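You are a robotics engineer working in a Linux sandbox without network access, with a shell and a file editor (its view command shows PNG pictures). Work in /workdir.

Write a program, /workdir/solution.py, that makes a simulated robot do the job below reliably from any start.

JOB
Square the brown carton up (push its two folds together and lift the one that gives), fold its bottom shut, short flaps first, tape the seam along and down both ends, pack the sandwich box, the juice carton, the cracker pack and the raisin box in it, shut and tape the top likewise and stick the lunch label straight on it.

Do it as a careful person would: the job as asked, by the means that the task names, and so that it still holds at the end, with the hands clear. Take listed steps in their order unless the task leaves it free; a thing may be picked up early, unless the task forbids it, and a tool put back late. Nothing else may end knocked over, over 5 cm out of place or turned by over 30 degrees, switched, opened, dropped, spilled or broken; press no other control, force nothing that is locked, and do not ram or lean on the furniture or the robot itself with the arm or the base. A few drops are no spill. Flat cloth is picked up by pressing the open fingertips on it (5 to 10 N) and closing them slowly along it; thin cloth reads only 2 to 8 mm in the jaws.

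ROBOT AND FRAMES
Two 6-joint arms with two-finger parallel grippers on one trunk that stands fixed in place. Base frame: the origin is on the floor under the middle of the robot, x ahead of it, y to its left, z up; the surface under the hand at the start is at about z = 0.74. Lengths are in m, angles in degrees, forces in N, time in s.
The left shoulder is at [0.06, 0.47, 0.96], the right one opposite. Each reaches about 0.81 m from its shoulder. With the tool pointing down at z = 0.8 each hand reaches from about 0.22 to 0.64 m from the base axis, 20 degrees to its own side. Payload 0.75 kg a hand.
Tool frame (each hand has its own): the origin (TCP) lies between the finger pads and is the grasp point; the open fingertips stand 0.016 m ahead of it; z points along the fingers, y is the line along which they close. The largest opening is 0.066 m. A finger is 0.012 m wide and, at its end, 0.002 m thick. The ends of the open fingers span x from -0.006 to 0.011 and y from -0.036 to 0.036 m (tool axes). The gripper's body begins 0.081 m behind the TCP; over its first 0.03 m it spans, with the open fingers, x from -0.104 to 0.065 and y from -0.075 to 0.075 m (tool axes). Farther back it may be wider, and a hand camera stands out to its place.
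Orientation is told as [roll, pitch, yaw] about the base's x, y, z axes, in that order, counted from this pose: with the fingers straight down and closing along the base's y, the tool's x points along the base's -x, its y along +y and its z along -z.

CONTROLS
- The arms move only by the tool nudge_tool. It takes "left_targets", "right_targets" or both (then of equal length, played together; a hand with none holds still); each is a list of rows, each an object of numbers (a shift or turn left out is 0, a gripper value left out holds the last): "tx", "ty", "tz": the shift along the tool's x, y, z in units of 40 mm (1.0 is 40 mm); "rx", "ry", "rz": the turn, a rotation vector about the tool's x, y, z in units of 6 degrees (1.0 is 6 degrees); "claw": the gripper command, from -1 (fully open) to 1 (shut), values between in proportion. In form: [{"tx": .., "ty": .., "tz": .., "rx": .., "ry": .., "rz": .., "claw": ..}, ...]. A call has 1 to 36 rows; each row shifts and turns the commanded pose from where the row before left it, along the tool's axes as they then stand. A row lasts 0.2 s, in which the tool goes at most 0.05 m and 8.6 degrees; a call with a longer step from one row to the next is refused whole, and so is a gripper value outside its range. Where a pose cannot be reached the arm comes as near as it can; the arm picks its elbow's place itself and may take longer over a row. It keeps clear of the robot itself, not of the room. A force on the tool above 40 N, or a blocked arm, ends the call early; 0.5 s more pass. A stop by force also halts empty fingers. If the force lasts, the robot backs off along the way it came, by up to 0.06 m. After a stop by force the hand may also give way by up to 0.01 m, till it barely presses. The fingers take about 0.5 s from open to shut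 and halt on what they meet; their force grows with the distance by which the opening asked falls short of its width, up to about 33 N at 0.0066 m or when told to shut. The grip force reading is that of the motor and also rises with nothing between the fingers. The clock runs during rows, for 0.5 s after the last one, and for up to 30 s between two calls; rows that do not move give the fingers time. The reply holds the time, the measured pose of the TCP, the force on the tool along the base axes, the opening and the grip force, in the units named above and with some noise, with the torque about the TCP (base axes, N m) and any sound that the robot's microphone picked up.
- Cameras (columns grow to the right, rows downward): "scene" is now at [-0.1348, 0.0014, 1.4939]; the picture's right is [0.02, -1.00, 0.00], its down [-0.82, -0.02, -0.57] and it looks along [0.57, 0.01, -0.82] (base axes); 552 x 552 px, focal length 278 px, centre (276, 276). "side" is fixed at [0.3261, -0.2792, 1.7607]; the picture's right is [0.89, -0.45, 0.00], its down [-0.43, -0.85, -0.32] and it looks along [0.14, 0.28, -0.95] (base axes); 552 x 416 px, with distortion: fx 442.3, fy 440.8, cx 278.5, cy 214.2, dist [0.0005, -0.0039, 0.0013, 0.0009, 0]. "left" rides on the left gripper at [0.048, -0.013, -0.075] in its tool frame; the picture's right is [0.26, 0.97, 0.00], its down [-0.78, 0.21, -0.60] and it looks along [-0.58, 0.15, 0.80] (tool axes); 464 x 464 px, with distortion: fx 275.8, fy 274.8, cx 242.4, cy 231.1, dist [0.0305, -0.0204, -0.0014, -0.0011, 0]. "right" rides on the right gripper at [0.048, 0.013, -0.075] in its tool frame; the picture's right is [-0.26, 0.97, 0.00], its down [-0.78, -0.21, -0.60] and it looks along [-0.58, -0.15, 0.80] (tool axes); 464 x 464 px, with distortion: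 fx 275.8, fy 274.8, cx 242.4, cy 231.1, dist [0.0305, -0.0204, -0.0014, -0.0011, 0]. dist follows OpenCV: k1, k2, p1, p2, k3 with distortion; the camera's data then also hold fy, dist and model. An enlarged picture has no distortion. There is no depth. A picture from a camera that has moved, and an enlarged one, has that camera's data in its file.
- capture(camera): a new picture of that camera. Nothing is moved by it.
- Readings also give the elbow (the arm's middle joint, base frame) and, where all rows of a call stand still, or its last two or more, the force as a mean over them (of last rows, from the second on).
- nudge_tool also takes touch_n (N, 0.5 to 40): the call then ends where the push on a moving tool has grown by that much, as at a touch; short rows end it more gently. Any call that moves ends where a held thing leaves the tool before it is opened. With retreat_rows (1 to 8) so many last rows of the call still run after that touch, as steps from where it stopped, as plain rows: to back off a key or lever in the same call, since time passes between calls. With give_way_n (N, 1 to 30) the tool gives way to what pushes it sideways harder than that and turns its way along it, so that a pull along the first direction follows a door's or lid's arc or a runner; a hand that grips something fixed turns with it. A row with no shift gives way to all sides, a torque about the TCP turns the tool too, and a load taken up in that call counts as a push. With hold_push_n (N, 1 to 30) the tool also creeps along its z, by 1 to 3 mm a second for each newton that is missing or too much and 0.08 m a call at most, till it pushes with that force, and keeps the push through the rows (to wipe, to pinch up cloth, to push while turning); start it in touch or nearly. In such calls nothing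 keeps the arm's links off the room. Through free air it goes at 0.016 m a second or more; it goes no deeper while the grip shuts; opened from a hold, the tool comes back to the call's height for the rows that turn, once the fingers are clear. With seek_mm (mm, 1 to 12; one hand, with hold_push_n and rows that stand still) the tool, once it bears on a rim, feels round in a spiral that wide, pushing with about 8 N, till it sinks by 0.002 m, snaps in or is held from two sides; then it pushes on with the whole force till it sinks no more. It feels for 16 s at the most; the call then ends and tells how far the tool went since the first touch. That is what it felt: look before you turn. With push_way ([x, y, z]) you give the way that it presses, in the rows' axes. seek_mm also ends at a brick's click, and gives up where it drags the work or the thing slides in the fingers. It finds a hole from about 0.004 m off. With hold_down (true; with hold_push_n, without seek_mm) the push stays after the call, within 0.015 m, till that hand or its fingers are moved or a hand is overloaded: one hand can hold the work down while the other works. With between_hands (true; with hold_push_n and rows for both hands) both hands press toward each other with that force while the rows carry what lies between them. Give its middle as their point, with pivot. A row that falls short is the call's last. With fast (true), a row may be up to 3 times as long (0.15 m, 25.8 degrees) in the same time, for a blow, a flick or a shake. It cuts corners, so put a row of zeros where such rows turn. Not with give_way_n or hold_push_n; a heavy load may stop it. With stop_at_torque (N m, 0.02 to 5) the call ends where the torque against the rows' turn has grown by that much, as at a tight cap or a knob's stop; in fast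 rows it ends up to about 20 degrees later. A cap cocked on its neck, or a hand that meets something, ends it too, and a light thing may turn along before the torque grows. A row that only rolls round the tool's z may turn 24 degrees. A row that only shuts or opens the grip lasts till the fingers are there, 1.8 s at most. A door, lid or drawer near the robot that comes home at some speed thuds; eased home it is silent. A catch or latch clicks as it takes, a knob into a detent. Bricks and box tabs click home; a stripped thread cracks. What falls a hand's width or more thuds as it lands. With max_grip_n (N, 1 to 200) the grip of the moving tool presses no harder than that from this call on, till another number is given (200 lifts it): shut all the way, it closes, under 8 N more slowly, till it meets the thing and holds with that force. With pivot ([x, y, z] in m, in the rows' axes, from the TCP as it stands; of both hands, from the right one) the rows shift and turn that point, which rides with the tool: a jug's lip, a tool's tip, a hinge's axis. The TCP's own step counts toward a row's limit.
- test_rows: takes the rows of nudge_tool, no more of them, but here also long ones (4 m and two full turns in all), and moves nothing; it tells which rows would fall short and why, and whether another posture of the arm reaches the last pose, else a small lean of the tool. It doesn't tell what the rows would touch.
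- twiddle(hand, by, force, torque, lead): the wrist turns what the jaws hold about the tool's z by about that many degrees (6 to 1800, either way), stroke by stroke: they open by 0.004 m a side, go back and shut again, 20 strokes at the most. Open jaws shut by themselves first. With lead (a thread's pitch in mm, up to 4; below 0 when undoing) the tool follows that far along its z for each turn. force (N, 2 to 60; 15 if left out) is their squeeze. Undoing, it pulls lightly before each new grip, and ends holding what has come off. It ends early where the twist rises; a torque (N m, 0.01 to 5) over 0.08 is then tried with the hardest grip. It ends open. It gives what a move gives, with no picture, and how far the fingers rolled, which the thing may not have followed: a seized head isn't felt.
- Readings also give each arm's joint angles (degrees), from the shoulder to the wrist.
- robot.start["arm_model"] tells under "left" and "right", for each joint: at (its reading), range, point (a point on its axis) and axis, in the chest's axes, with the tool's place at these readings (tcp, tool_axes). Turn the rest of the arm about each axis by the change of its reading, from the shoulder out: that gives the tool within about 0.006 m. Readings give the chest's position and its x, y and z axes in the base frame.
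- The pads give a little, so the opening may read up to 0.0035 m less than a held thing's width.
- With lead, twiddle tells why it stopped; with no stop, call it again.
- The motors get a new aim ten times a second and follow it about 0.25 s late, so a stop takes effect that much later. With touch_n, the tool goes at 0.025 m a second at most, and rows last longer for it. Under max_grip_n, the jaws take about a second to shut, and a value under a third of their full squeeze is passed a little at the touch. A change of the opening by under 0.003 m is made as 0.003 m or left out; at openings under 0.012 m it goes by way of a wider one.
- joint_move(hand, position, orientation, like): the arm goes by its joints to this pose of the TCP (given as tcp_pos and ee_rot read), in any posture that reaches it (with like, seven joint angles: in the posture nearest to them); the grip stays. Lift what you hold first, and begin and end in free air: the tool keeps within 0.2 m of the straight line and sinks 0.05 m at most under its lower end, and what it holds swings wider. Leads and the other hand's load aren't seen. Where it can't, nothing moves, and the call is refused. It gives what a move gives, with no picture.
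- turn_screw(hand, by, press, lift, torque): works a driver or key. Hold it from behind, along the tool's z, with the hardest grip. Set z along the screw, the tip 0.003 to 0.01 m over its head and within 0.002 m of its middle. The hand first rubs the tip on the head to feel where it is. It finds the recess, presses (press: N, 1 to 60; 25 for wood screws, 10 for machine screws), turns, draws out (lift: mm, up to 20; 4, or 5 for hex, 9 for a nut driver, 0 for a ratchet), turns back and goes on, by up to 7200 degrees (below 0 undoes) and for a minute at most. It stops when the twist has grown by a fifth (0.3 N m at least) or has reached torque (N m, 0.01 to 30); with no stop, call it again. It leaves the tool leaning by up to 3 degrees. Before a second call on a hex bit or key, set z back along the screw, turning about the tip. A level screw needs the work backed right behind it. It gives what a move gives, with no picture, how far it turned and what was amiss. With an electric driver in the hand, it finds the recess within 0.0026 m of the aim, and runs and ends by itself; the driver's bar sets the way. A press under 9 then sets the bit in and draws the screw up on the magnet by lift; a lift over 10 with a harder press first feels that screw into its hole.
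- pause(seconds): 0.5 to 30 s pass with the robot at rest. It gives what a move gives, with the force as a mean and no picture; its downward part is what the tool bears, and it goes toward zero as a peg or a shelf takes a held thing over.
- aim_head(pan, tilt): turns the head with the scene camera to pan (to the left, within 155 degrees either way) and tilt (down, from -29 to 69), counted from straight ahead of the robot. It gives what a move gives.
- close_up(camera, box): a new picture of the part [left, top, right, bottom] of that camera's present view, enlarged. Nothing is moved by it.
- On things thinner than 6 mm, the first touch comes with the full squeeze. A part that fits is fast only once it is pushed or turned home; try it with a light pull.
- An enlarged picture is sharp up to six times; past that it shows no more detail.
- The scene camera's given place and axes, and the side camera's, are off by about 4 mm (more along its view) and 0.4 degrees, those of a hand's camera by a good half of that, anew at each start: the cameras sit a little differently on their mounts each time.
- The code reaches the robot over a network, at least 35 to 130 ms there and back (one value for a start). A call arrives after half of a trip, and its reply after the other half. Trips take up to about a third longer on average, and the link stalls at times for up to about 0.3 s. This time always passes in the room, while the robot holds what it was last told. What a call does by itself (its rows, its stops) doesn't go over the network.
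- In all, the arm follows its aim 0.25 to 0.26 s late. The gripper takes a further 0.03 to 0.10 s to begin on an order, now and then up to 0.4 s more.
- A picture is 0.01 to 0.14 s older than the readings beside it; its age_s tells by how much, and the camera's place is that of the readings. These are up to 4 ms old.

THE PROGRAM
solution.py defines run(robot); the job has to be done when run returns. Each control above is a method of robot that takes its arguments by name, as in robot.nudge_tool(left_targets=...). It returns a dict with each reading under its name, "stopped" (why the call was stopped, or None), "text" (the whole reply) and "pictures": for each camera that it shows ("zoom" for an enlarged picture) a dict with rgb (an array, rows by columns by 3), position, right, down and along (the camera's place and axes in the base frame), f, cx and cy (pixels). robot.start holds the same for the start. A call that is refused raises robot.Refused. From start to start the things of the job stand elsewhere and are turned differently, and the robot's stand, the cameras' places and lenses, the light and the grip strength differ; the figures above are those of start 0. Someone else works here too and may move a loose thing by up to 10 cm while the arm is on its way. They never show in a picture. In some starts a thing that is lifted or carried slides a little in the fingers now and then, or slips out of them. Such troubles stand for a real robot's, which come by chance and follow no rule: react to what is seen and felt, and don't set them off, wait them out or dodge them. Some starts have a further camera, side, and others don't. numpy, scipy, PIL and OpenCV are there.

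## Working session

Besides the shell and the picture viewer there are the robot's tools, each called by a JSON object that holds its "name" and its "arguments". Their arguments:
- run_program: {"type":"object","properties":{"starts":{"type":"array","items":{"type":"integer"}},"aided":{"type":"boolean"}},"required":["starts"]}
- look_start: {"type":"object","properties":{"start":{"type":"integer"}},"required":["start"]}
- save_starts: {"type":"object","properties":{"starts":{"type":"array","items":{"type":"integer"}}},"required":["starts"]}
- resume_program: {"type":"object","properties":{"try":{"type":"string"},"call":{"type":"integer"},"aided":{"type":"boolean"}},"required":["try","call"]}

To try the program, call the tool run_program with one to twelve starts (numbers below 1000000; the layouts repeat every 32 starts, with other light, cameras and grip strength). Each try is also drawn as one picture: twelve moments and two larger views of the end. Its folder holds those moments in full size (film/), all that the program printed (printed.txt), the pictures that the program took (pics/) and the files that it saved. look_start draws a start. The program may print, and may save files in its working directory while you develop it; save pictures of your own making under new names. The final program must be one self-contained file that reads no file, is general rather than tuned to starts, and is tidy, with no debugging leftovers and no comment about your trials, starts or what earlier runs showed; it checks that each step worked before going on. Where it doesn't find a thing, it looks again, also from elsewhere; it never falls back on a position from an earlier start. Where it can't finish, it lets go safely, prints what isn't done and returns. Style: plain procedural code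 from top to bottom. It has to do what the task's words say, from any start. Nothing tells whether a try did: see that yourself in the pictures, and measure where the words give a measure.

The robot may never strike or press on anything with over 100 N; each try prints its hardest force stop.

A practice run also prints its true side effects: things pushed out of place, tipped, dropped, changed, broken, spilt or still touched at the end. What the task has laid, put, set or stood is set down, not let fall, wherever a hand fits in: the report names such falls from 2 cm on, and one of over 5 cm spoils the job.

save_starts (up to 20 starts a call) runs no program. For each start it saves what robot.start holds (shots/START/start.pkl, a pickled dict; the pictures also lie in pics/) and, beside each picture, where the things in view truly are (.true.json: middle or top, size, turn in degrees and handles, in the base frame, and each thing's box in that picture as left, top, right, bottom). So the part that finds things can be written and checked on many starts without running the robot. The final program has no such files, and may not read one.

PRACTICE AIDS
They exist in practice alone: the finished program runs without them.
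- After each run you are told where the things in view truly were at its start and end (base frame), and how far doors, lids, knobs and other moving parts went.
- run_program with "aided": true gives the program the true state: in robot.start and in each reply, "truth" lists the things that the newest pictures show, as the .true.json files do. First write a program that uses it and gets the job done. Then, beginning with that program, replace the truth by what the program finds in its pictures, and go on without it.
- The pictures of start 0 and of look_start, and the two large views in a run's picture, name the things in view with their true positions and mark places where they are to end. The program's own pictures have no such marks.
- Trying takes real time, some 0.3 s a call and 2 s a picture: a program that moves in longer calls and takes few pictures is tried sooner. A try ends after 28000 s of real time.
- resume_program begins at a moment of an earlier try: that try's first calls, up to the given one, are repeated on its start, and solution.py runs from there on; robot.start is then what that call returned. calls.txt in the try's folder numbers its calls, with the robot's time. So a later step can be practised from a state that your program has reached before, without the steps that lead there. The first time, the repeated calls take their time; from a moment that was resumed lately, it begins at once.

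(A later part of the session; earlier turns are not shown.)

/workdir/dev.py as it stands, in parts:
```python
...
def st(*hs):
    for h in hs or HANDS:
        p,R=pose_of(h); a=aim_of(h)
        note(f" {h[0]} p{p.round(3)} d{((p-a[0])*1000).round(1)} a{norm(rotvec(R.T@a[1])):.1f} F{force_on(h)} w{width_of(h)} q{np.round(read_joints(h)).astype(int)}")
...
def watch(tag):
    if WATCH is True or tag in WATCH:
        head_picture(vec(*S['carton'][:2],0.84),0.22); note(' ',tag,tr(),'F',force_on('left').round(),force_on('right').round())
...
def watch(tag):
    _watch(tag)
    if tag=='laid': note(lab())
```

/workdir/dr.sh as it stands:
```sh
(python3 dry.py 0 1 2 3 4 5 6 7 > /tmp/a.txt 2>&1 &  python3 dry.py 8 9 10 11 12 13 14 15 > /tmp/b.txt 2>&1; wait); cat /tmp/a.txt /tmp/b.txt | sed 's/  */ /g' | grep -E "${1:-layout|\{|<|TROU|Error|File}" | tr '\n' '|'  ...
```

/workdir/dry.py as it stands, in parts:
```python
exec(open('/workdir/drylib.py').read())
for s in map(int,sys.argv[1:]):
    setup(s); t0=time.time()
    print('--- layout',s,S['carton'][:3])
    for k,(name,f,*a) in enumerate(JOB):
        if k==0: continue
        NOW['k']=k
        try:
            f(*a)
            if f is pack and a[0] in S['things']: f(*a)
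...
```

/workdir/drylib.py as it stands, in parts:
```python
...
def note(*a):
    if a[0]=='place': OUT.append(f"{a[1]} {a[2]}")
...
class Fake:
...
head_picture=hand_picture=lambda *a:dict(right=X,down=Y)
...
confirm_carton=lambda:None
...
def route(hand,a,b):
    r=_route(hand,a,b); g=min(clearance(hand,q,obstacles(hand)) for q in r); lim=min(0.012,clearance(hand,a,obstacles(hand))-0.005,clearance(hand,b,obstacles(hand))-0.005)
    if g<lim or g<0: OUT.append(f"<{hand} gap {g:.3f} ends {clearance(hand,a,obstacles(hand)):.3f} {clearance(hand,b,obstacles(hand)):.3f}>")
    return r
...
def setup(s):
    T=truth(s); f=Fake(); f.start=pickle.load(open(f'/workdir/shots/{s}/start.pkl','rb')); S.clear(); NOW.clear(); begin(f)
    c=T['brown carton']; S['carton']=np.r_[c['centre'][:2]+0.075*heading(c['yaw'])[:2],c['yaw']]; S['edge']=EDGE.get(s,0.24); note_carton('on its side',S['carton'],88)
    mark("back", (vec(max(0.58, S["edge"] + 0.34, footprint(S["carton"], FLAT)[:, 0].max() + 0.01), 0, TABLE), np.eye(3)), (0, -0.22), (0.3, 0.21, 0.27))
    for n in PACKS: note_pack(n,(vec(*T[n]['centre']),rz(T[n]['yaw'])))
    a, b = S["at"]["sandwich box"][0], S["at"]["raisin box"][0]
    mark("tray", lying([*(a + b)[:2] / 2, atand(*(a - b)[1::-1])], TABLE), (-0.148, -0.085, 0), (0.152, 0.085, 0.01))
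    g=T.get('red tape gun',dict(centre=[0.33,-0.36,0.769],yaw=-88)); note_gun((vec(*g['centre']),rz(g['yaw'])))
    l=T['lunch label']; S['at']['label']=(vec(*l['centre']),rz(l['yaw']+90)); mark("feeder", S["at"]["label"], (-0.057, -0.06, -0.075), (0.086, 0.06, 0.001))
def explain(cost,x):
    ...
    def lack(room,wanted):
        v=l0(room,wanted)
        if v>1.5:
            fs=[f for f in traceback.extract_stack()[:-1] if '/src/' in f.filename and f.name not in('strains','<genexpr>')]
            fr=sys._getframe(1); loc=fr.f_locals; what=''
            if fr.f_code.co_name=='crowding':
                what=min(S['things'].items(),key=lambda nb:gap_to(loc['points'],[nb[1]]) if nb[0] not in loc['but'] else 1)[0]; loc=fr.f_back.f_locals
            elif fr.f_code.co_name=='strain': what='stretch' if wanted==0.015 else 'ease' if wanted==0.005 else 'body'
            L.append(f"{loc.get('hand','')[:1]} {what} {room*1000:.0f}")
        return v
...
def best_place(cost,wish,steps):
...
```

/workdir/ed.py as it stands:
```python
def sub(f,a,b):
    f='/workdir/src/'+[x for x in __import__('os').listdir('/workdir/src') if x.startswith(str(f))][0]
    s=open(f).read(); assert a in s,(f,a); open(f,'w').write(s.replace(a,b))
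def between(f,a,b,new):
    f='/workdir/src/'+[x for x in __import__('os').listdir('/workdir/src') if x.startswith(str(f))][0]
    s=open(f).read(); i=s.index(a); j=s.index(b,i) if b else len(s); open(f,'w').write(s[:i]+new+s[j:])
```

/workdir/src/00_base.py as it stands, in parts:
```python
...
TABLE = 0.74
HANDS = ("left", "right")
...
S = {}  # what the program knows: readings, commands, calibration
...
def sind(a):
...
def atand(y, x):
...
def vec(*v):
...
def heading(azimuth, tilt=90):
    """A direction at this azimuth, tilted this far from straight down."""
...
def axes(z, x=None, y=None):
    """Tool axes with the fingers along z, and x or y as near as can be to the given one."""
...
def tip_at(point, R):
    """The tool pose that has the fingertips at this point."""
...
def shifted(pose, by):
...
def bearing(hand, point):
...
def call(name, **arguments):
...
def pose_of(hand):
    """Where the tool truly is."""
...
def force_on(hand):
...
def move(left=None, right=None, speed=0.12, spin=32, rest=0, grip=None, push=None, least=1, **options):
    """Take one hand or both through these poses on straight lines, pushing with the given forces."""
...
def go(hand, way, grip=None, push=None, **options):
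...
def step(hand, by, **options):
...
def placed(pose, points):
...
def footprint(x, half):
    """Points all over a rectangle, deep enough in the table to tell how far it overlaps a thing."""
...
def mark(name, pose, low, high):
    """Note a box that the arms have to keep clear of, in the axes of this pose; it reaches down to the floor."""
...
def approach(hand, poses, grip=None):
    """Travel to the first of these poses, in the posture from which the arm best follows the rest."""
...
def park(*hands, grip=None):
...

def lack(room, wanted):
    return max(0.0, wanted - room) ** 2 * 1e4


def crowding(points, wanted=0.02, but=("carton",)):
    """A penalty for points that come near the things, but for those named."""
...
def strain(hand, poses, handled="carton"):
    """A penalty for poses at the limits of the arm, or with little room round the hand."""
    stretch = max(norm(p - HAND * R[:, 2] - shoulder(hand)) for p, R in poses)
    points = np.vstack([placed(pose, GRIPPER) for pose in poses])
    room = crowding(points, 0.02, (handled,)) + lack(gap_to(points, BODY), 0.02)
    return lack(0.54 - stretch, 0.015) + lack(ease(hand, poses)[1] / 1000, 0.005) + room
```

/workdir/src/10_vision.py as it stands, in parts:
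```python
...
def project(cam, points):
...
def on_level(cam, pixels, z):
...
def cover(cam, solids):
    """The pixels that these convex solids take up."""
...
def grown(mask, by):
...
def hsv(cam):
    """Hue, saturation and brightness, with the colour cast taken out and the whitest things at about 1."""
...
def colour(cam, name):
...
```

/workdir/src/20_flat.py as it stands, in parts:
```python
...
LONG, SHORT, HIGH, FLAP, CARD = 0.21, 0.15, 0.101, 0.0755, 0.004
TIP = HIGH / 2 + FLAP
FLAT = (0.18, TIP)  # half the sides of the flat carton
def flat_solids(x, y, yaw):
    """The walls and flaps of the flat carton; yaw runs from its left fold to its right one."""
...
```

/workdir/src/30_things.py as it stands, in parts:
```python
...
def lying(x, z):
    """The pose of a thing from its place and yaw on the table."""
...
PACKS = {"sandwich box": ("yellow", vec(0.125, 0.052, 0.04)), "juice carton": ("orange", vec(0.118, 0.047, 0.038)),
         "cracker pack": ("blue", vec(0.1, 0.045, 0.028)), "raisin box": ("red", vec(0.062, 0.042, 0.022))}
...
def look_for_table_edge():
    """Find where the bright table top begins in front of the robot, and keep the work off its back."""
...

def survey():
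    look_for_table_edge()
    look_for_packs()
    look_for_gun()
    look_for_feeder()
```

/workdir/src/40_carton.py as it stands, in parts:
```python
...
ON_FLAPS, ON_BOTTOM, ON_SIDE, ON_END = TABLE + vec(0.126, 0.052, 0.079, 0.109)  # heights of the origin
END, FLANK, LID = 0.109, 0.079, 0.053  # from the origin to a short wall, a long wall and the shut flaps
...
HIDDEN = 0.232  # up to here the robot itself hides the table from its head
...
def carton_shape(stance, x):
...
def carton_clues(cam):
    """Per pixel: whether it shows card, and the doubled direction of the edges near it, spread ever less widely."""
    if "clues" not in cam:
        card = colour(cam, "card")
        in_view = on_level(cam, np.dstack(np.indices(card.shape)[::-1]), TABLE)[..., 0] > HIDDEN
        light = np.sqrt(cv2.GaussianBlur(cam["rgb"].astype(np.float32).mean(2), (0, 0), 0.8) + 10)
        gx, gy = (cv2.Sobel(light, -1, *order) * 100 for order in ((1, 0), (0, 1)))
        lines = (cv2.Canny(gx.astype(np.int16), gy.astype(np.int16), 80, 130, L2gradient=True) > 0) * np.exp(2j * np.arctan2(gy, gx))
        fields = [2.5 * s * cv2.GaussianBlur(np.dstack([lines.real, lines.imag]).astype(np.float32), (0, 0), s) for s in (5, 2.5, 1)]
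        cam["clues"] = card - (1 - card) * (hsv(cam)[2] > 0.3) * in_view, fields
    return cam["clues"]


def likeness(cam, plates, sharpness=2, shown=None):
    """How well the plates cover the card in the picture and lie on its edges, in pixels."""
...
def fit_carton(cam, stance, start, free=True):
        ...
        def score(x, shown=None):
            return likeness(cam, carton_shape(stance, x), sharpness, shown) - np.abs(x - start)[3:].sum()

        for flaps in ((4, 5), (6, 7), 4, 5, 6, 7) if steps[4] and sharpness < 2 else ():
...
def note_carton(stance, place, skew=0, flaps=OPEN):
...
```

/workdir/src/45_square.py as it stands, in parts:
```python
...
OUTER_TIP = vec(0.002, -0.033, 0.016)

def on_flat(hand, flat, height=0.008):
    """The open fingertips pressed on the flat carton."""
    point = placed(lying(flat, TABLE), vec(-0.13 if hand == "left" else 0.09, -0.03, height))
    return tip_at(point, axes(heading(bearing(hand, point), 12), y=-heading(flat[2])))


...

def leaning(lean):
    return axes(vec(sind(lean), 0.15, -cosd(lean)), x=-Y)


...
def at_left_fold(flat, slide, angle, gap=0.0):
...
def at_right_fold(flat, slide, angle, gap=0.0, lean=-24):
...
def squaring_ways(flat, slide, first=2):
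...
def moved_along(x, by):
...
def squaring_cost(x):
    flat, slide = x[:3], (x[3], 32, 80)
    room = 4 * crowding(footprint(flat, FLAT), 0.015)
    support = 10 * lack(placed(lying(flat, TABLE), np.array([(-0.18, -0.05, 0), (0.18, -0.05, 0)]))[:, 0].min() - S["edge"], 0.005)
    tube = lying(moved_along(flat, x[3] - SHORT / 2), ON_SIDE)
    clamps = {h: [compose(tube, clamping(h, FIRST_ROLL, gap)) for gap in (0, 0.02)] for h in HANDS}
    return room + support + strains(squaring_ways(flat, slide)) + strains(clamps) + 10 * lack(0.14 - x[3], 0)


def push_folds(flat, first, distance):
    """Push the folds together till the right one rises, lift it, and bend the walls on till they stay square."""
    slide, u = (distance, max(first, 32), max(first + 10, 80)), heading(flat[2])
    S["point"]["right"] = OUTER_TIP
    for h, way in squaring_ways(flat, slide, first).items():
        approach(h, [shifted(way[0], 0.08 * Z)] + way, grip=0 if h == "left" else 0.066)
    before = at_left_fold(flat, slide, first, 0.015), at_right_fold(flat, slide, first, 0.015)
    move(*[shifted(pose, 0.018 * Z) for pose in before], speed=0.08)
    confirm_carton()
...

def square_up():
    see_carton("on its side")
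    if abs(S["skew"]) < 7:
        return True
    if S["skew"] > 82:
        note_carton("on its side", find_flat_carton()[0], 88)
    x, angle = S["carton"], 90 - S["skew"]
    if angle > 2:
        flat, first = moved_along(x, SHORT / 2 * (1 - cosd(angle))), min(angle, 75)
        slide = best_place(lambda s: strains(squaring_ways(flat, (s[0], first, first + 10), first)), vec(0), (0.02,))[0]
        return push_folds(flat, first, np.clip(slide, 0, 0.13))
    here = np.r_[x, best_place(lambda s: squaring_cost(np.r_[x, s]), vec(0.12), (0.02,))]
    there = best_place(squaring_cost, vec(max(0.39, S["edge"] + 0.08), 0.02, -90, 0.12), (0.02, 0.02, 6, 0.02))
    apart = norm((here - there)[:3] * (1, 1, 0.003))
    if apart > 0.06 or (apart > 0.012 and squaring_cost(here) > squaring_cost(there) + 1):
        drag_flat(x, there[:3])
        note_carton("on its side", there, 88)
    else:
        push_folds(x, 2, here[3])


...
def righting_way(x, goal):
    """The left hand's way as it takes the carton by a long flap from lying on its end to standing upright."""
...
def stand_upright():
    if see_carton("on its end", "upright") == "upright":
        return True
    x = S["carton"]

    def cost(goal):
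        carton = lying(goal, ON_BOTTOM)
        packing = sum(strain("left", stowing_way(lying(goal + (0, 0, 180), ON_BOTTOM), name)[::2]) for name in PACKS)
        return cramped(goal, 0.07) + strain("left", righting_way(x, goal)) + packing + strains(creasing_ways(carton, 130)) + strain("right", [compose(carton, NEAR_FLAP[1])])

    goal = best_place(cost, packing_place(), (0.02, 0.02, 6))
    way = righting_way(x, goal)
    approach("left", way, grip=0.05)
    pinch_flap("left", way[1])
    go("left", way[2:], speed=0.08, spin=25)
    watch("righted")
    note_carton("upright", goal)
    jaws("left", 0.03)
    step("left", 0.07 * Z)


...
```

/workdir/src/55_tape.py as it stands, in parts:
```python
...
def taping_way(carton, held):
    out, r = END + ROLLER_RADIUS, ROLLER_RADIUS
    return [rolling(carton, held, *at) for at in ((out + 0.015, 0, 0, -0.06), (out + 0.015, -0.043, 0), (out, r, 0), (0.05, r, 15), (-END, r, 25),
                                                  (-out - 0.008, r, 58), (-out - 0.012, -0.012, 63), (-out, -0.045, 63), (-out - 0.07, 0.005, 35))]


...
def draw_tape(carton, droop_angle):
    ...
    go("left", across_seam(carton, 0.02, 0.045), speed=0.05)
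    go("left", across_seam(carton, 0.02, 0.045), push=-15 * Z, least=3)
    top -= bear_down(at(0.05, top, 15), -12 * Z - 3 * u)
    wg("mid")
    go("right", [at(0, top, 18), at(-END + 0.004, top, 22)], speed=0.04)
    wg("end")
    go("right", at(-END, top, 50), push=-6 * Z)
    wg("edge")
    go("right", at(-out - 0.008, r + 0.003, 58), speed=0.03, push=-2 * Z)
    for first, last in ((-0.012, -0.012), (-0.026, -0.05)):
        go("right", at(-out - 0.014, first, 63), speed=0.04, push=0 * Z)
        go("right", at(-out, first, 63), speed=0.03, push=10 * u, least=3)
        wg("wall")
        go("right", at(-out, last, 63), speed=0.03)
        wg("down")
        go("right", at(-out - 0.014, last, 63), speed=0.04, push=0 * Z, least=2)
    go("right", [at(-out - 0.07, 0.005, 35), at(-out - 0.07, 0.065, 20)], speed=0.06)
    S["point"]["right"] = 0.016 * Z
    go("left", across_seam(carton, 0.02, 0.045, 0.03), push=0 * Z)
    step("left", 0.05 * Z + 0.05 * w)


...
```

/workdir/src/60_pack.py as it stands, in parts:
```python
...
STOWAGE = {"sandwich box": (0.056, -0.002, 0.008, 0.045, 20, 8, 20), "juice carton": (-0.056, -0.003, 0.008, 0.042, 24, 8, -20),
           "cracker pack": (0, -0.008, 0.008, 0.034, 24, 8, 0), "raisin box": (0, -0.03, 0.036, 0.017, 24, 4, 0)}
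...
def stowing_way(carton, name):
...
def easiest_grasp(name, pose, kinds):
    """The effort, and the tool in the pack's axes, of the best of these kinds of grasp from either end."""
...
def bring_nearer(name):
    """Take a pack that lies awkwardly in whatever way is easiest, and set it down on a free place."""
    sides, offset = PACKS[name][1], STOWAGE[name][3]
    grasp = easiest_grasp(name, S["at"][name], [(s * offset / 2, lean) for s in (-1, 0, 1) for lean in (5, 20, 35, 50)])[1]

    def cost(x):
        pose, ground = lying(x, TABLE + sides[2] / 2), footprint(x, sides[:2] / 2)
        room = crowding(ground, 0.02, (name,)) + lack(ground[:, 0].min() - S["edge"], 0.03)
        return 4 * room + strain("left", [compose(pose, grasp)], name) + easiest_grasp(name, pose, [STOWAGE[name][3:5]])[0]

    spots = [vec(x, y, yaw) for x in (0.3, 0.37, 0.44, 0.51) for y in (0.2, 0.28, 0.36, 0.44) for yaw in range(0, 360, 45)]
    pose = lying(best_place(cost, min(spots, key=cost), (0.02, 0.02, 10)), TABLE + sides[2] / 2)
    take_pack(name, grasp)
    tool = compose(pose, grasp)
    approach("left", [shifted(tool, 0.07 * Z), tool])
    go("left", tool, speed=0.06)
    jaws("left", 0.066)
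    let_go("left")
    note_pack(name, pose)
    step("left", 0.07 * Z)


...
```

View /workdir/v/a.png

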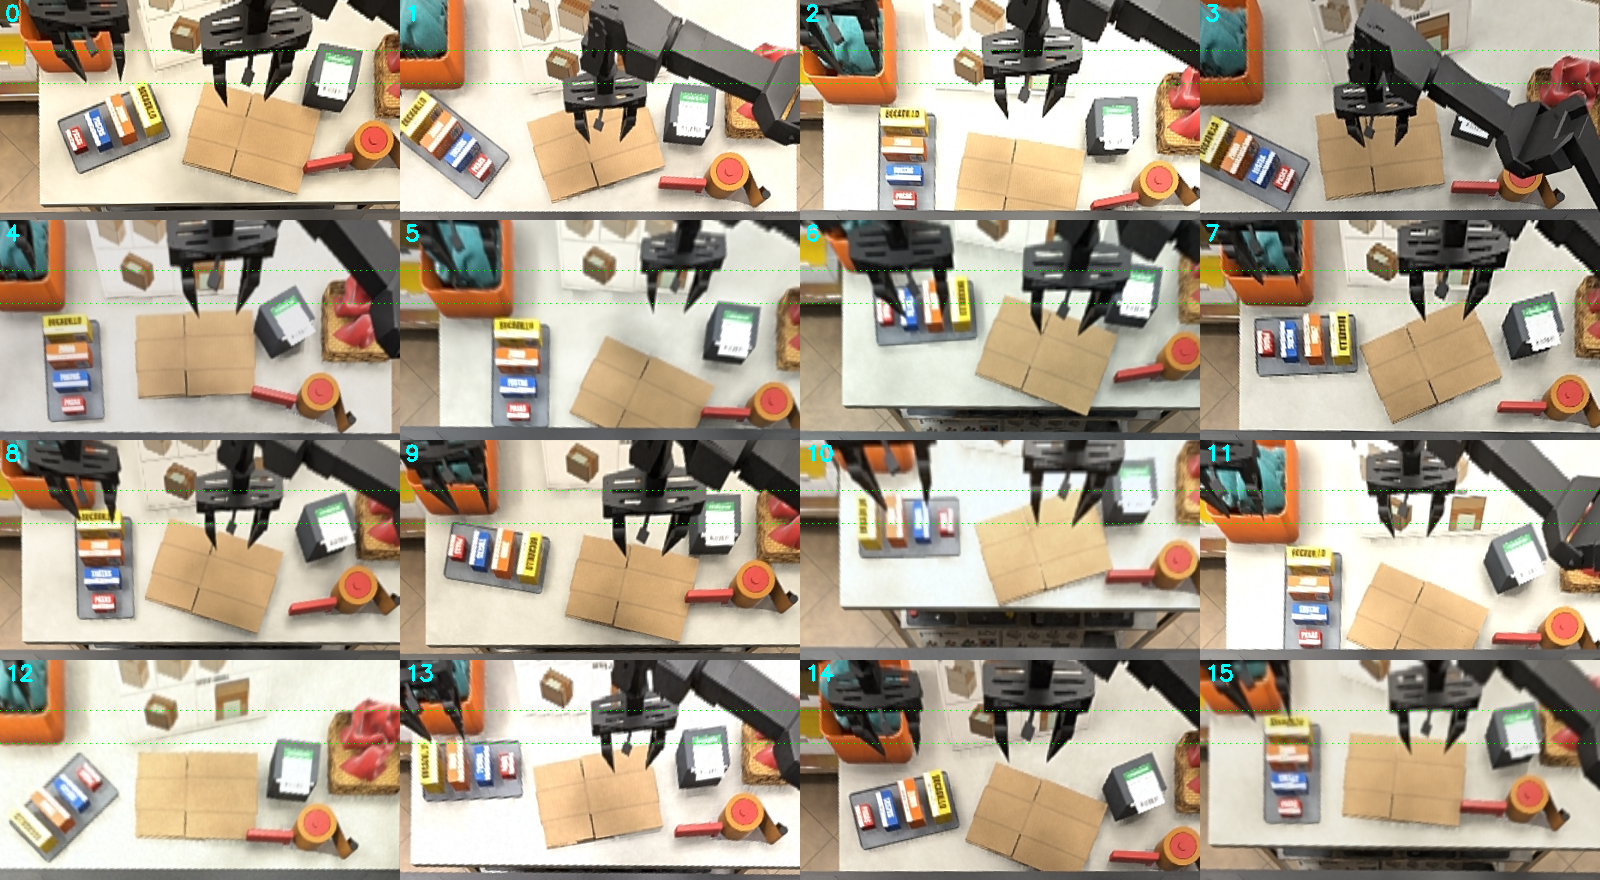

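```bash
cd /workdir; cat > _e.py <<'EOF'
from ed import *
sub("00",'''def lack(room, wanted):
    return max(0.0, wanted - room) ** 2 * 1e4
''','''def lack(room, wanted):
    """A penalty for having less room than wanted; it grows steeply where hardly any is left."""
    return (max(0.0, wanted - room) ** 2 + 100 * max(0.0, 0.3 * wanted - room) ** 2) * 1e4
''')
sub("00",'lack(0.54 - stretch, 0.015)','lack(0.575 - stretch, 0.05)')
sub("55",'(-out - 0.008, r, 58), (-out - 0.012, -0.012, 63), (-out, -0.045, 63), (-out - 0.07, 0.005, 35)','(-out - 0.008, r, 54), (-out - 0.014, -0.012, 56), (-out - 0.014, -0.047, 56), (-out - 0.07, 0.005, 35)')
sub("55",'r + 0.003, 58)','r + 0.003, 54)')
sub("55",'first, 63)','first, 56)')
sub("55",'last, 63)','last, 56)')
sub("55",'(-0.026, -0.05)','(-0.024, -0.045)')
# backdrop
sub("40",'''        in_view = on_level(cam, np.dstack(np.indices(card.shape)[::-1]), TABLE)[..., 0] > HIDDEN
''','''        places = on_level(cam, np.dstack(np.indices(card.shape)[::-1]), TABLE)
        survey_cam, others = S["brown things"]
        own = 1 - cv2.remap(others, project(survey_cam, places).astype(np.float32), None, cv2.INTER_LINEAR)
''')
sub("40",'cam["clues"] = card - (1 - card) * (hsv(cam)[2] > 0.3) * in_view, fields','cam["clues"] = card * own - (1 - card) * (hsv(cam)[2] > 0.3) * (places[..., 0] > HIDDEN), fields')
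sub("40",'''            return likeness(cam, carton_shape(stance, x), sharpness, shown) - np.abs(x - start)[3:].sum()
''','''            return likeness(cam, carton_shape(stance, x), sharpness, shown) - np.abs(x - start)[3:].sum() - 100 * np.maximum(x[4:] - 92, 0).sum()
''')
sub("30",'''def survey():
    look_for_table_edge()
''','''def look_for_brown_things():
    """Note what the head sees of the carton's colour that is not the carton."""
    cam = head_picture(vec(0.5, -0.03, TABLE + 0.08), 0.45)
    others = grown(grown(colour(cam, "card") > 0, -1), 3) & ~grown(cover(cam, flat_solids(*S["carton"])), 8)
    S["brown things"] = cam, others.astype(np.float32)


def survey():
    look_for_brown_things()
    look_for_table_edge()
''')
# dragging
between("45",'def on_flat(','def leaning(','''def on_flat(hand, flat, across, height=0.0):
    """The open fingertips on the flat carton."""
    point = placed(lying(flat, TABLE), vec(-0.13 if hand == "left" else 0.09, across, 0.013 + height))
    return tip_at(point, axes(heading(bearing(hand, point), 12), y=-heading(flat[2])))


def drag_way(flat, goal, bulge):
    return [flat + (goal - flat) * t + np.r_[bulge, 0] * sind(180 * t) for t in np.linspace(0, 1, 9)]


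def drag_flat(flat, goal):
    def cost(bulge):
        return sum(crowding(footprint(x, FLAT), 0.025) for x in drag_way(flat, goal, bulge)[1:-1])

    places, ways = drag_way(flat, goal, best_place(cost, vec(0, 0), (0.015, 0.015))), {}
    for h in HANDS:
        ways[h] = min(([on_flat(h, x, across) for x in places] for across in (-0.03, 0, 0.03, 0.06)), key=lambda way: strain(h, way))
        approach(h, [shifted(ways[h][0], 0.06 * Z)] + ways[h], grip=0.066)
    move(*[shifted(way[0], 0.012 * Z) for way in ways.values()])
    confirm_carton()
    move(*[way[0] for way in ways.values()], speed=0.04, push={h: -12 * Z for h in HANDS}, least=3)
    st()
    move(*ways.values(), speed=0.05)
    move(*[shifted(way[-1], 0.07 * Z) for way in ways.values()], push={h: 0 * Z for h in HANDS})


''')
sub("45",'room = 4 * crowding(footprint(flat, FLAT), 0.015)','room = 2 * crowding(footprint(flat, FLAT), 0.03)')
between("45",'def push_folds(','def square_up(','''def feel_table(poses, tips):
    """Touch the table with these points of both tools; returns how much higher it lies than thought, for each hand."""
    heights = {h: placed(poses[h], tips[h])[2] - TABLE for h in HANDS}
    move(*[shifted(poses[h], (0.006 - heights[h]) * Z) for h in HANDS], speed=0.05)
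    move(*[shifted(poses[h], (-0.004 - heights[h]) * Z) for h in HANDS], speed=0.02)
    note("table", [round(1000 * (placed(pose_of(h), tips[h])[2] - TABLE), 1) for h in HANDS], force_on("left"), force_on("right"))
    return {h: np.clip(placed(pose_of(h), tips[h])[2] - TABLE + 0.001, -0.003, 0.006) for h in HANDS}


def push_folds(flat, first, distance):
    """Push the folds together till the right one rises, lift it, and bend the walls on till they stay square."""
    slide, u = (distance, max(first, 32), max(first + 10, 80)), heading(flat[2])
    S["point"]["right"] = OUTER_TIP
    for h, way in squaring_ways(flat, slide, first).items():
        approach(h, [shifted(way[0], 0.08 * Z)] + way, grip=0 if h == "left" else 0.066)
    before = at_left_fold(flat, slide, first, 0.015), at_right_fold(flat, slide, first, 0.015)
    move(*[shifted(pose, 0.018 * Z) for pose in before], speed=0.08)
    confirm_carton()
    lift = feel_table("left", before[0]) * Z

    def left(angle, gap=0.0):
        return shifted(at_left_fold(flat, slide, angle, gap), lift)

    def right(angle, gap=0.0, lean=-24):
        return at_right_fold(flat, slide, angle, gap, lean)

    move(left(first, 0.015), right(first, 0.015), speed=0.05)
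    move(left(first), right(first), speed=0.03)
    st()
    for angles, squeeze, press, options in (((2,), 22, 0, dict(least=8, rest=3)), ((6, 14), 22, 0, dict(speed=0.03, rest=2)),
                                            ((20, 26, 32), 6, 3, dict(speed=0.06)), ((42, 52, 62, 72, 80, 88), 2, 4, dict(speed=0.06))):
        angles = [a for a in angles if a >= first]
        if angles:
            move([left(a) for a in angles], [right(a) for a in angles], push={"left": squeeze * u, "right": -squeeze * u - press * Z}, **options)
            watch(angles[-1])
    go("right", right(88, lean=-18), push=-1.5 * u - 9 * Z, least=3)
    go("left", shifted(left(88, 0.02), 0.01 * Z), push=0 * Z)
    step("left", 0.15 * Z - 0.05 * u)
    note_carton("on its side", moved_along(flat, distance - SHORT / 2))
    park("left")
    arc = [right(a, lean=-18) for a in np.linspace(88, 134, 7)]
    go("right", arc[1:], push=-u - 5 * Z, speed=0.07)
    call("pause", seconds=20)
    watch("over")
    go("right", arc[-2::-1], push=-4 * Z, speed=0.07)
    step("right", 0.02 * Z, push=0 * Z)
    S["point"]["right"] = 0.016 * Z
    step("right", 0.06 * Z + 0.08 * u)


''')
between("45",'def feel_table(','def push_folds(','''def feel_table(hand, pose):
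    """Touch the table under this pose with the shut fingertips; returns how much higher it lies than thought."""
    down = (TABLE - placed(pose, 0.016 * Z)[2]) * Z
    go(hand, shifted(pose, down + 0.007 * Z), speed=0.05)
    go(hand, shifted(pose, down - 0.003 * Z), speed=0.02)
    note("table", round(1000 * (placed(pose_of(hand), 0.016 * Z)[2] - TABLE), 1), force_on(hand))
    return np.clip(placed(pose_of(hand), 0.016 * Z)[2] - TABLE + 0.001, -0.003, 0.006)


''')
# packing place
sub("45",'''        packing = sum(strain("left", stowing_way(lying(goal + (0, 0, 180), ON_BOTTOM), name)[::2]) for name in PACKS)
''','''        mark("carton", carton, (-END, -FLANK, 0), (END, FLANK, TIP))
        packing = sum(strain("left", stowing_way(lying(goal + (0, 0, 180), ON_BOTTOM), name)[::2])
                      + min(easiest_grasp(name, S["at"][name], [STOWAGE[name][3:5]])[0], 25) for name in PACKS)
''')
sub("45",'''    way = righting_way(x, goal)
''','''    note_carton("on its end", x, S["skew"], S["flaps"])
    way = righting_way(x, goal)
''')
sub("60",'''        room = crowding(ground, 0.02, (name,)) + lack(ground[:, 0].min() - S["edge"], 0.03)
''','''        room = crowding(ground, 0.02, (name,)) + lack(ground[:, 0].min() - S["edge"], 0.03) + lack(S["left edge"] - ground[:, 1].max(), 0)
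''')
sub("60",'for y in (0.2, 0.28, 0.36, 0.44)','for y in (0.12, 0.2, 0.28, 0.36, 0.44)')
sub("30",'''    mark("tray", lying([*(a + b)[:2] / 2, atand(*(a - b)[1::-1])], TABLE), (-0.148, -0.085, 0), (0.152, 0.085, 0.01))
''','''    tray = vec(*(a + b)[:2] / 2, atand(*(a - b)[1::-1]))
    mark("tray", lying(tray, TABLE), (-0.148, -0.085, 0), (0.152, 0.085, 0.01))
    S["left edge"] = footprint(tray, (0.15, 0.085))[:, 1].max() + 0.04
''')
EOF
python3 _e.py; python3 - <<'EOF'
s=open('/workdir/drylib.py').read()
s=s.replace("""    g=T.get('red tape gun'""","""    S["left edge"]=footprint([*(a + b)[:2] / 2, atand(*(a - b)[1::-1])],(0.15,0.085))[:,1].max()+0.04
    g=T.get('red tape gun'""").replace("'stretch' if wanted==0.015","'stretch' if wanted==0.05")
s=s.replace("if g<lim or g<0:","if (g<lim or g<0) and S['holding']!='label':")
open('/workdir/drylib.py','w').write(s)
EOF
bash dr.sh
```

```text
--- layout 0 [0.434 -0.154 -106.]|1 [0.385 -0.105 -90. 0.125] 6.52 { tray 12} [-0.075 0.03] 53.01 { gun handle 2, gun handle 6, gun handle 10, tray 12, tray 11, tray 5}|8 [0.31 0.035 -94.5] 26.02 {l carton 2, l stretch 8, l back 6, l back 6, l juice carton 7, l juice carton 7, l juice carton 7, l tray 2, l tray 2, l tray 2}|14 [0.38 -0.055 -31.] 5.16 { 6}
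 layout 1 [0.419 0.016 -73.]|4 [0.34 -0.045 -25.] 3.64 {r stretch 32}|8 [0.355 0.05 -102.] 30.08 {l juice carton 7, l ease 0, l juice carton 7, l juice carton 7, l tray 2, l ease -14, l tray 2, l ease -1, l tray 2, l ease -1}|12 27.7 [0.5 0.27 0.] 0.03 {l stretch 25} 0.0|14 [0.35 -0.035 -26.5] 22.77 { 2}|15 [0.35 -0.035 -26.5] 22.77 { 2}|16 [0.35 -0.035 -26.5] 22.77 { 2}|17 [0.35 -0.035 -26.5] 22.77 { 2}
 layout 2 [0.301 -0.058 -100.]|1 [0.325 -0.06 -91.5 0.07] 4.79 { feeder 17} [-0.011 0.037] 0.12|8 [0.345 0.04 -105.] 31.48 {l juice carton 7, l juice carton 7, l juice carton 7, l tray 2, l body -9, l tray 2, l body -9, l tray 2, l body -9}|12 251.0 [0.5 0.15 277.5] 15.29 {l back 4, l back 5, l carton -14, l stretch -22, l ease -3, l back 5} 4.5|14 [0.34 -0.075 -32.5] 22.89 { 2}|15 [0.34 -0.075 -32.5] 22.89 { 2}|16 [0.34 -0.075 -32.5] 22.89 { 2}|17 [0.34 -0.075 -32.5] 22.89 { 2}
 layout 3 [0.398 0.064 -83.]|1 [0.385 0.065 -97.5 0.14] 4.28 { feeder 17} [0.03 0.004] 1.23|4 [0.33 -0.01 -22.] 28.3 {r body 3, r stretch 14}|5 [0.33 -0.01 -22.] 28.3 {r body 3, r stretch 14}|6 [0.33 -0.01 -22.] 28.3 {r body 3, r stretch 14}|8 [0.355 0.05 -102.] 46.03 {l ease 0, l juice carton 7, l ease -20, l juice carton 7, l ease -2, l juice carton 7, l ease -2, l tray 2, l ease -2, l tray 2, l ease -90, l tray 2, l ease -2} <left gap 0.012 ends 0.112 0.018>|14 [0.335 -0.025 -28.] 42.56 {r stretch 27, 1}|15 [0.335 -0.025 -28.] 42.56 {r stretch 27, 1}|16 [0.335 -0.025 -28.] 42.56 {r stretch 27, 1}|17 [0.335 -0.025 -28.] 42.56 {r stretch 27, 1}
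 layout 4 [0.457 0.013 -88.]|1 [0.405 0.045 -97.5 0.14] 2.86 [-0.03 0.052] 4.14 { gun handle 7}|4 [0.34 -0.05 -25.] 3.76 {r stretch 35}|8 [0.355 0.05 -102.] 25.69 {l juice carton 7, l juice carton 7, l juice carton 7, l tray 2, l tray 2, l tray 2}|12 20.1 [0.51 0.2 295.] 0.65 {l back -0, l stretch -11} 0.7|14 [0.35 -0.045 -28.] 22.8 { 2}|15 [0.35 -0.045 -28.] 22.8 { 2}|16 [0.35 -0.045 -28.] 22.8 { 2}|17 [0.35 -0.045 -28.] 22.8 { 2}
 layout 5 [0.299 -0.122 -115.]|1 [0.38 -0.1 -96. 0.12] 5.55 { feeder 16} [-0.019 0.041] 3.97 { gun handle 11}|8 [0.31 0.02 -94.5] 32.03 {l juice carton 7, l juice carton 7, l juice carton 7, l tray 2, l body -9, l tray 2, l body -9, l tray 2, l body -9}|12 251.0 [0.49 0.095 312.5] 6.12 {l stretch 32, l back -7, l stretch -67, l ease -90} 1.9|14 [0.34 -0.075 -32.5] 22.89 { 2}|15 [0.34 -0.075 -32.5] 22.89 { 2}|16 [0.34 -0.075 -32.5] 22.89 { 2}|17 [0.34 -0.075 -32.5] 22.89 { 2}
 layout 6 [0.442 -0.128 -111.]|1 [0.395 -0.105 -75. 0.05] 6.9 { tray 15, l ease -0} [-0.082 0.011] 0.4|8 [0.371 0.06 -99.] 70.92 {l back -4, l stretch -72, l ease -90, l back -44, l stretch -27, l ease 0, l back -44, l stretch -27, l ease 0, l back -15, l stretch -42, l ease -90, l back -23, l stretch 34, l back -23, l stretch 34, l juice carton 7, l stretch -14, l juice carton 7, l juice carton 7, l tray 2, l stretch -6, l tray 2, l tray 2}|9 4427.8 [0.37 0.28 72.5] 0.73 {l carton 2} 0.7
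 layout 7 [0.423 -0.091 -67.]|1 [0.355 -0.08 -93. 0.12] 0.65 [0.041 -0.004] 7.61 { tray 9, gun handle 9}|8 [0.32 0.015 -115.5] 26.38 {l stretch 37, l juice carton 7, l juice carton 7, l juice carton 7, l tray 2, l ease 0, l tray 2, l ease -1, l tray 2, l ease 0}|14 [0.38 -0.055 -31.] 4.28 { 6}
 layout 8 [0.438 -0.045 -108.]|8 [0.32 0.02 -111.] 27.48 {l stretch 38, l stretch 17, l stretch 38, l juice carton 7, l juice carton 7, l juice carton 7, l tray 2, l tray 2, l tray 2}|12 20.1 [0.51 0.14 292.5] 0.68 {l stretch -46, l ease -90} 0.7
 layout 9 [0.412 -0.095 -103.]|1 [0.35 -0.035 -94.5 0.13] 0.63 [-0.06 0.041] 29.41 { gun handle 3, gun handle 10}|8 [0.33 0.03 -106.5] 25.94 {l back -3, l juice carton 7, l ease -90, l juice carton 7, l juice carton 7, l tray 2, l stretch 37, l ease -90, l tray 2, l tray 2}|14 [0.345 -0.07 -31.] 23.07 { 2}|15 [0.345 -0.07 -31.] 23.07 { 2}|16 [0.345 -0.07 -31.] 23.07 { 2}|17 [0.345 -0.07 -31.] 23.07 { 2}
 layout 10 [0.52 -0.127 -73.]|1 [0.42 -0.07 -96. 0.12] 8.03 { tray 16, r gun handle 5} [0.06 0.007] 4.66|4 [0.4 -0.065 -31.] 29.98 {l stretch 16, r stretch 15}|5 [0.4 -0.065 -31.] 29.98 {l stretch 16, r stretch 15}|6 [0.4 -0.065 -31.] 29.98 {l stretch 16, r stretch 15}|8 [0.415 0.035 -115.5] 55.68 {l stretch 19, l stretch 24, l stretch -11, l juice carton 7, l juice carton 7, l stretch -44, l ease -90, l juice carton 7, l stretch 31, l carton -2, l stretch 28, l tray 2, l stretch -90, l ease -90, l carton -2, l stretch 28, tray 6}|14 [0.405 -0.045 -28.] 5.37 {l stretch 36, r stretch 31}
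 layout 11 [0.293 -0.047 -114.]|1 [0.32 -0.065 -93. 0.14] 14.81 { feeder 10, l tray 4} [-0.041 0.] 0.84|6 <right gap -0.010 ends -0.022 0.074> <right gap -0.025 ends 0.078 -0.025>|8 [0.34 0.04 -100.5] 30.76 {l juice carton 7, l juice carton 7, l juice carton 7, l tray 2, l body -9, l tray 2, l body -9, l tray 2, l body -9}|12 251.0 [0.51 0.145 295.] 96.12 { tray 5, l back -0, l carton 0, l back -19, l stretch -44, l ease -90, l carton 0} <left gap -0.001 ends 0.018 -0.000> 40.2 [0.51 0.13 285.] 89.81 {l back -3, l back -16, l stretch -48, l ease -90, l back -3}|14 [0.34 -0.075 -32.5] 22.89 { 2}|15 [0.34 -0.075 -32.5] 22.89 { 2}|16 [0.34 -0.075 -32.5] 22.89 { 2} <right gap -0.010 ends -0.022 0.082> <right gap -0.025 ends 0.061 -0.025>|17 [0.34 -0.075 -32.5] 22.89 { 2}
 layout 12 [0.433 0.017 -92.]|1 [0.36 0.065 -90. 0.13] 13.14 { gun handle 8} [0.045 0.015] 235.68 { gun handle -3, gun handle 3, back 3, gun handle 1, tray 3, tray 7, gun handle 8}|4 [0.335 -0.04 -25.] 11.13 {r stretch 27}|5 [0.335 -0.04 -25.] 11.13 {r stretch 27}|6 [0.335 -0.04 -25.] 11.13 {r stretch 27}|8 [0.355 0.05 -102.] 23.98 {l juice carton 7, l juice carton 7, l juice carton 7, l tray 2, l tray 2, l tray 2}|14 [0.34 -0.035 -26.5] 32.27 { 1, back 5}|15 [0.34 -0.035 -26.5] 32.27 { 1, back 5}|16 [0.34 -0.035 -26.5] 32.27 { 1, back 5}|17 [0.34 -0.035 -26.5] 32.27 { 1, back 5}
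 layout 13 [0.448 0.014 -79.]|8 [0.355 0.05 -102.] 22.41 {l ease -90, l ease -3, l juice carton 7, l juice carton 7, l juice carton 7, l tray 2, l tray 2, l stretch 0, l tray 2}|14 [0.38 -0.055 -31.] 4.87 { 6}
 layout 14 [0.358 -0.109 -112.]|8 [0.315 0.005 -112.5] 28.24 {l juice carton 7, l juice carton 7, l juice carton 7, l tray 2, l tray 2, l ease -1, l tray 2}|14 [0.34 -0.075 -32.5] 22.89 { 2}|15 [0.34 -0.075 -32.5] 22.89 { 2}|16 [0.34 -0.075 -32.5] 22.89 { 2}|17 [0.34 -0.075 -32.5] 22.89 { 2}
 layout 15 [0.492 -0.013 -95.]|8 [0.355 0.05 -102.] 49.64 {l stretch 2, l stretch -12, l stretch 2, l juice carton 7, l juice carton 7, l juice carton 7, l tray 2, l tray 2, l tray 2}|9 184.3 [0.3 0.28 267.5] 0.88 {l carton 5} 0.9|
```

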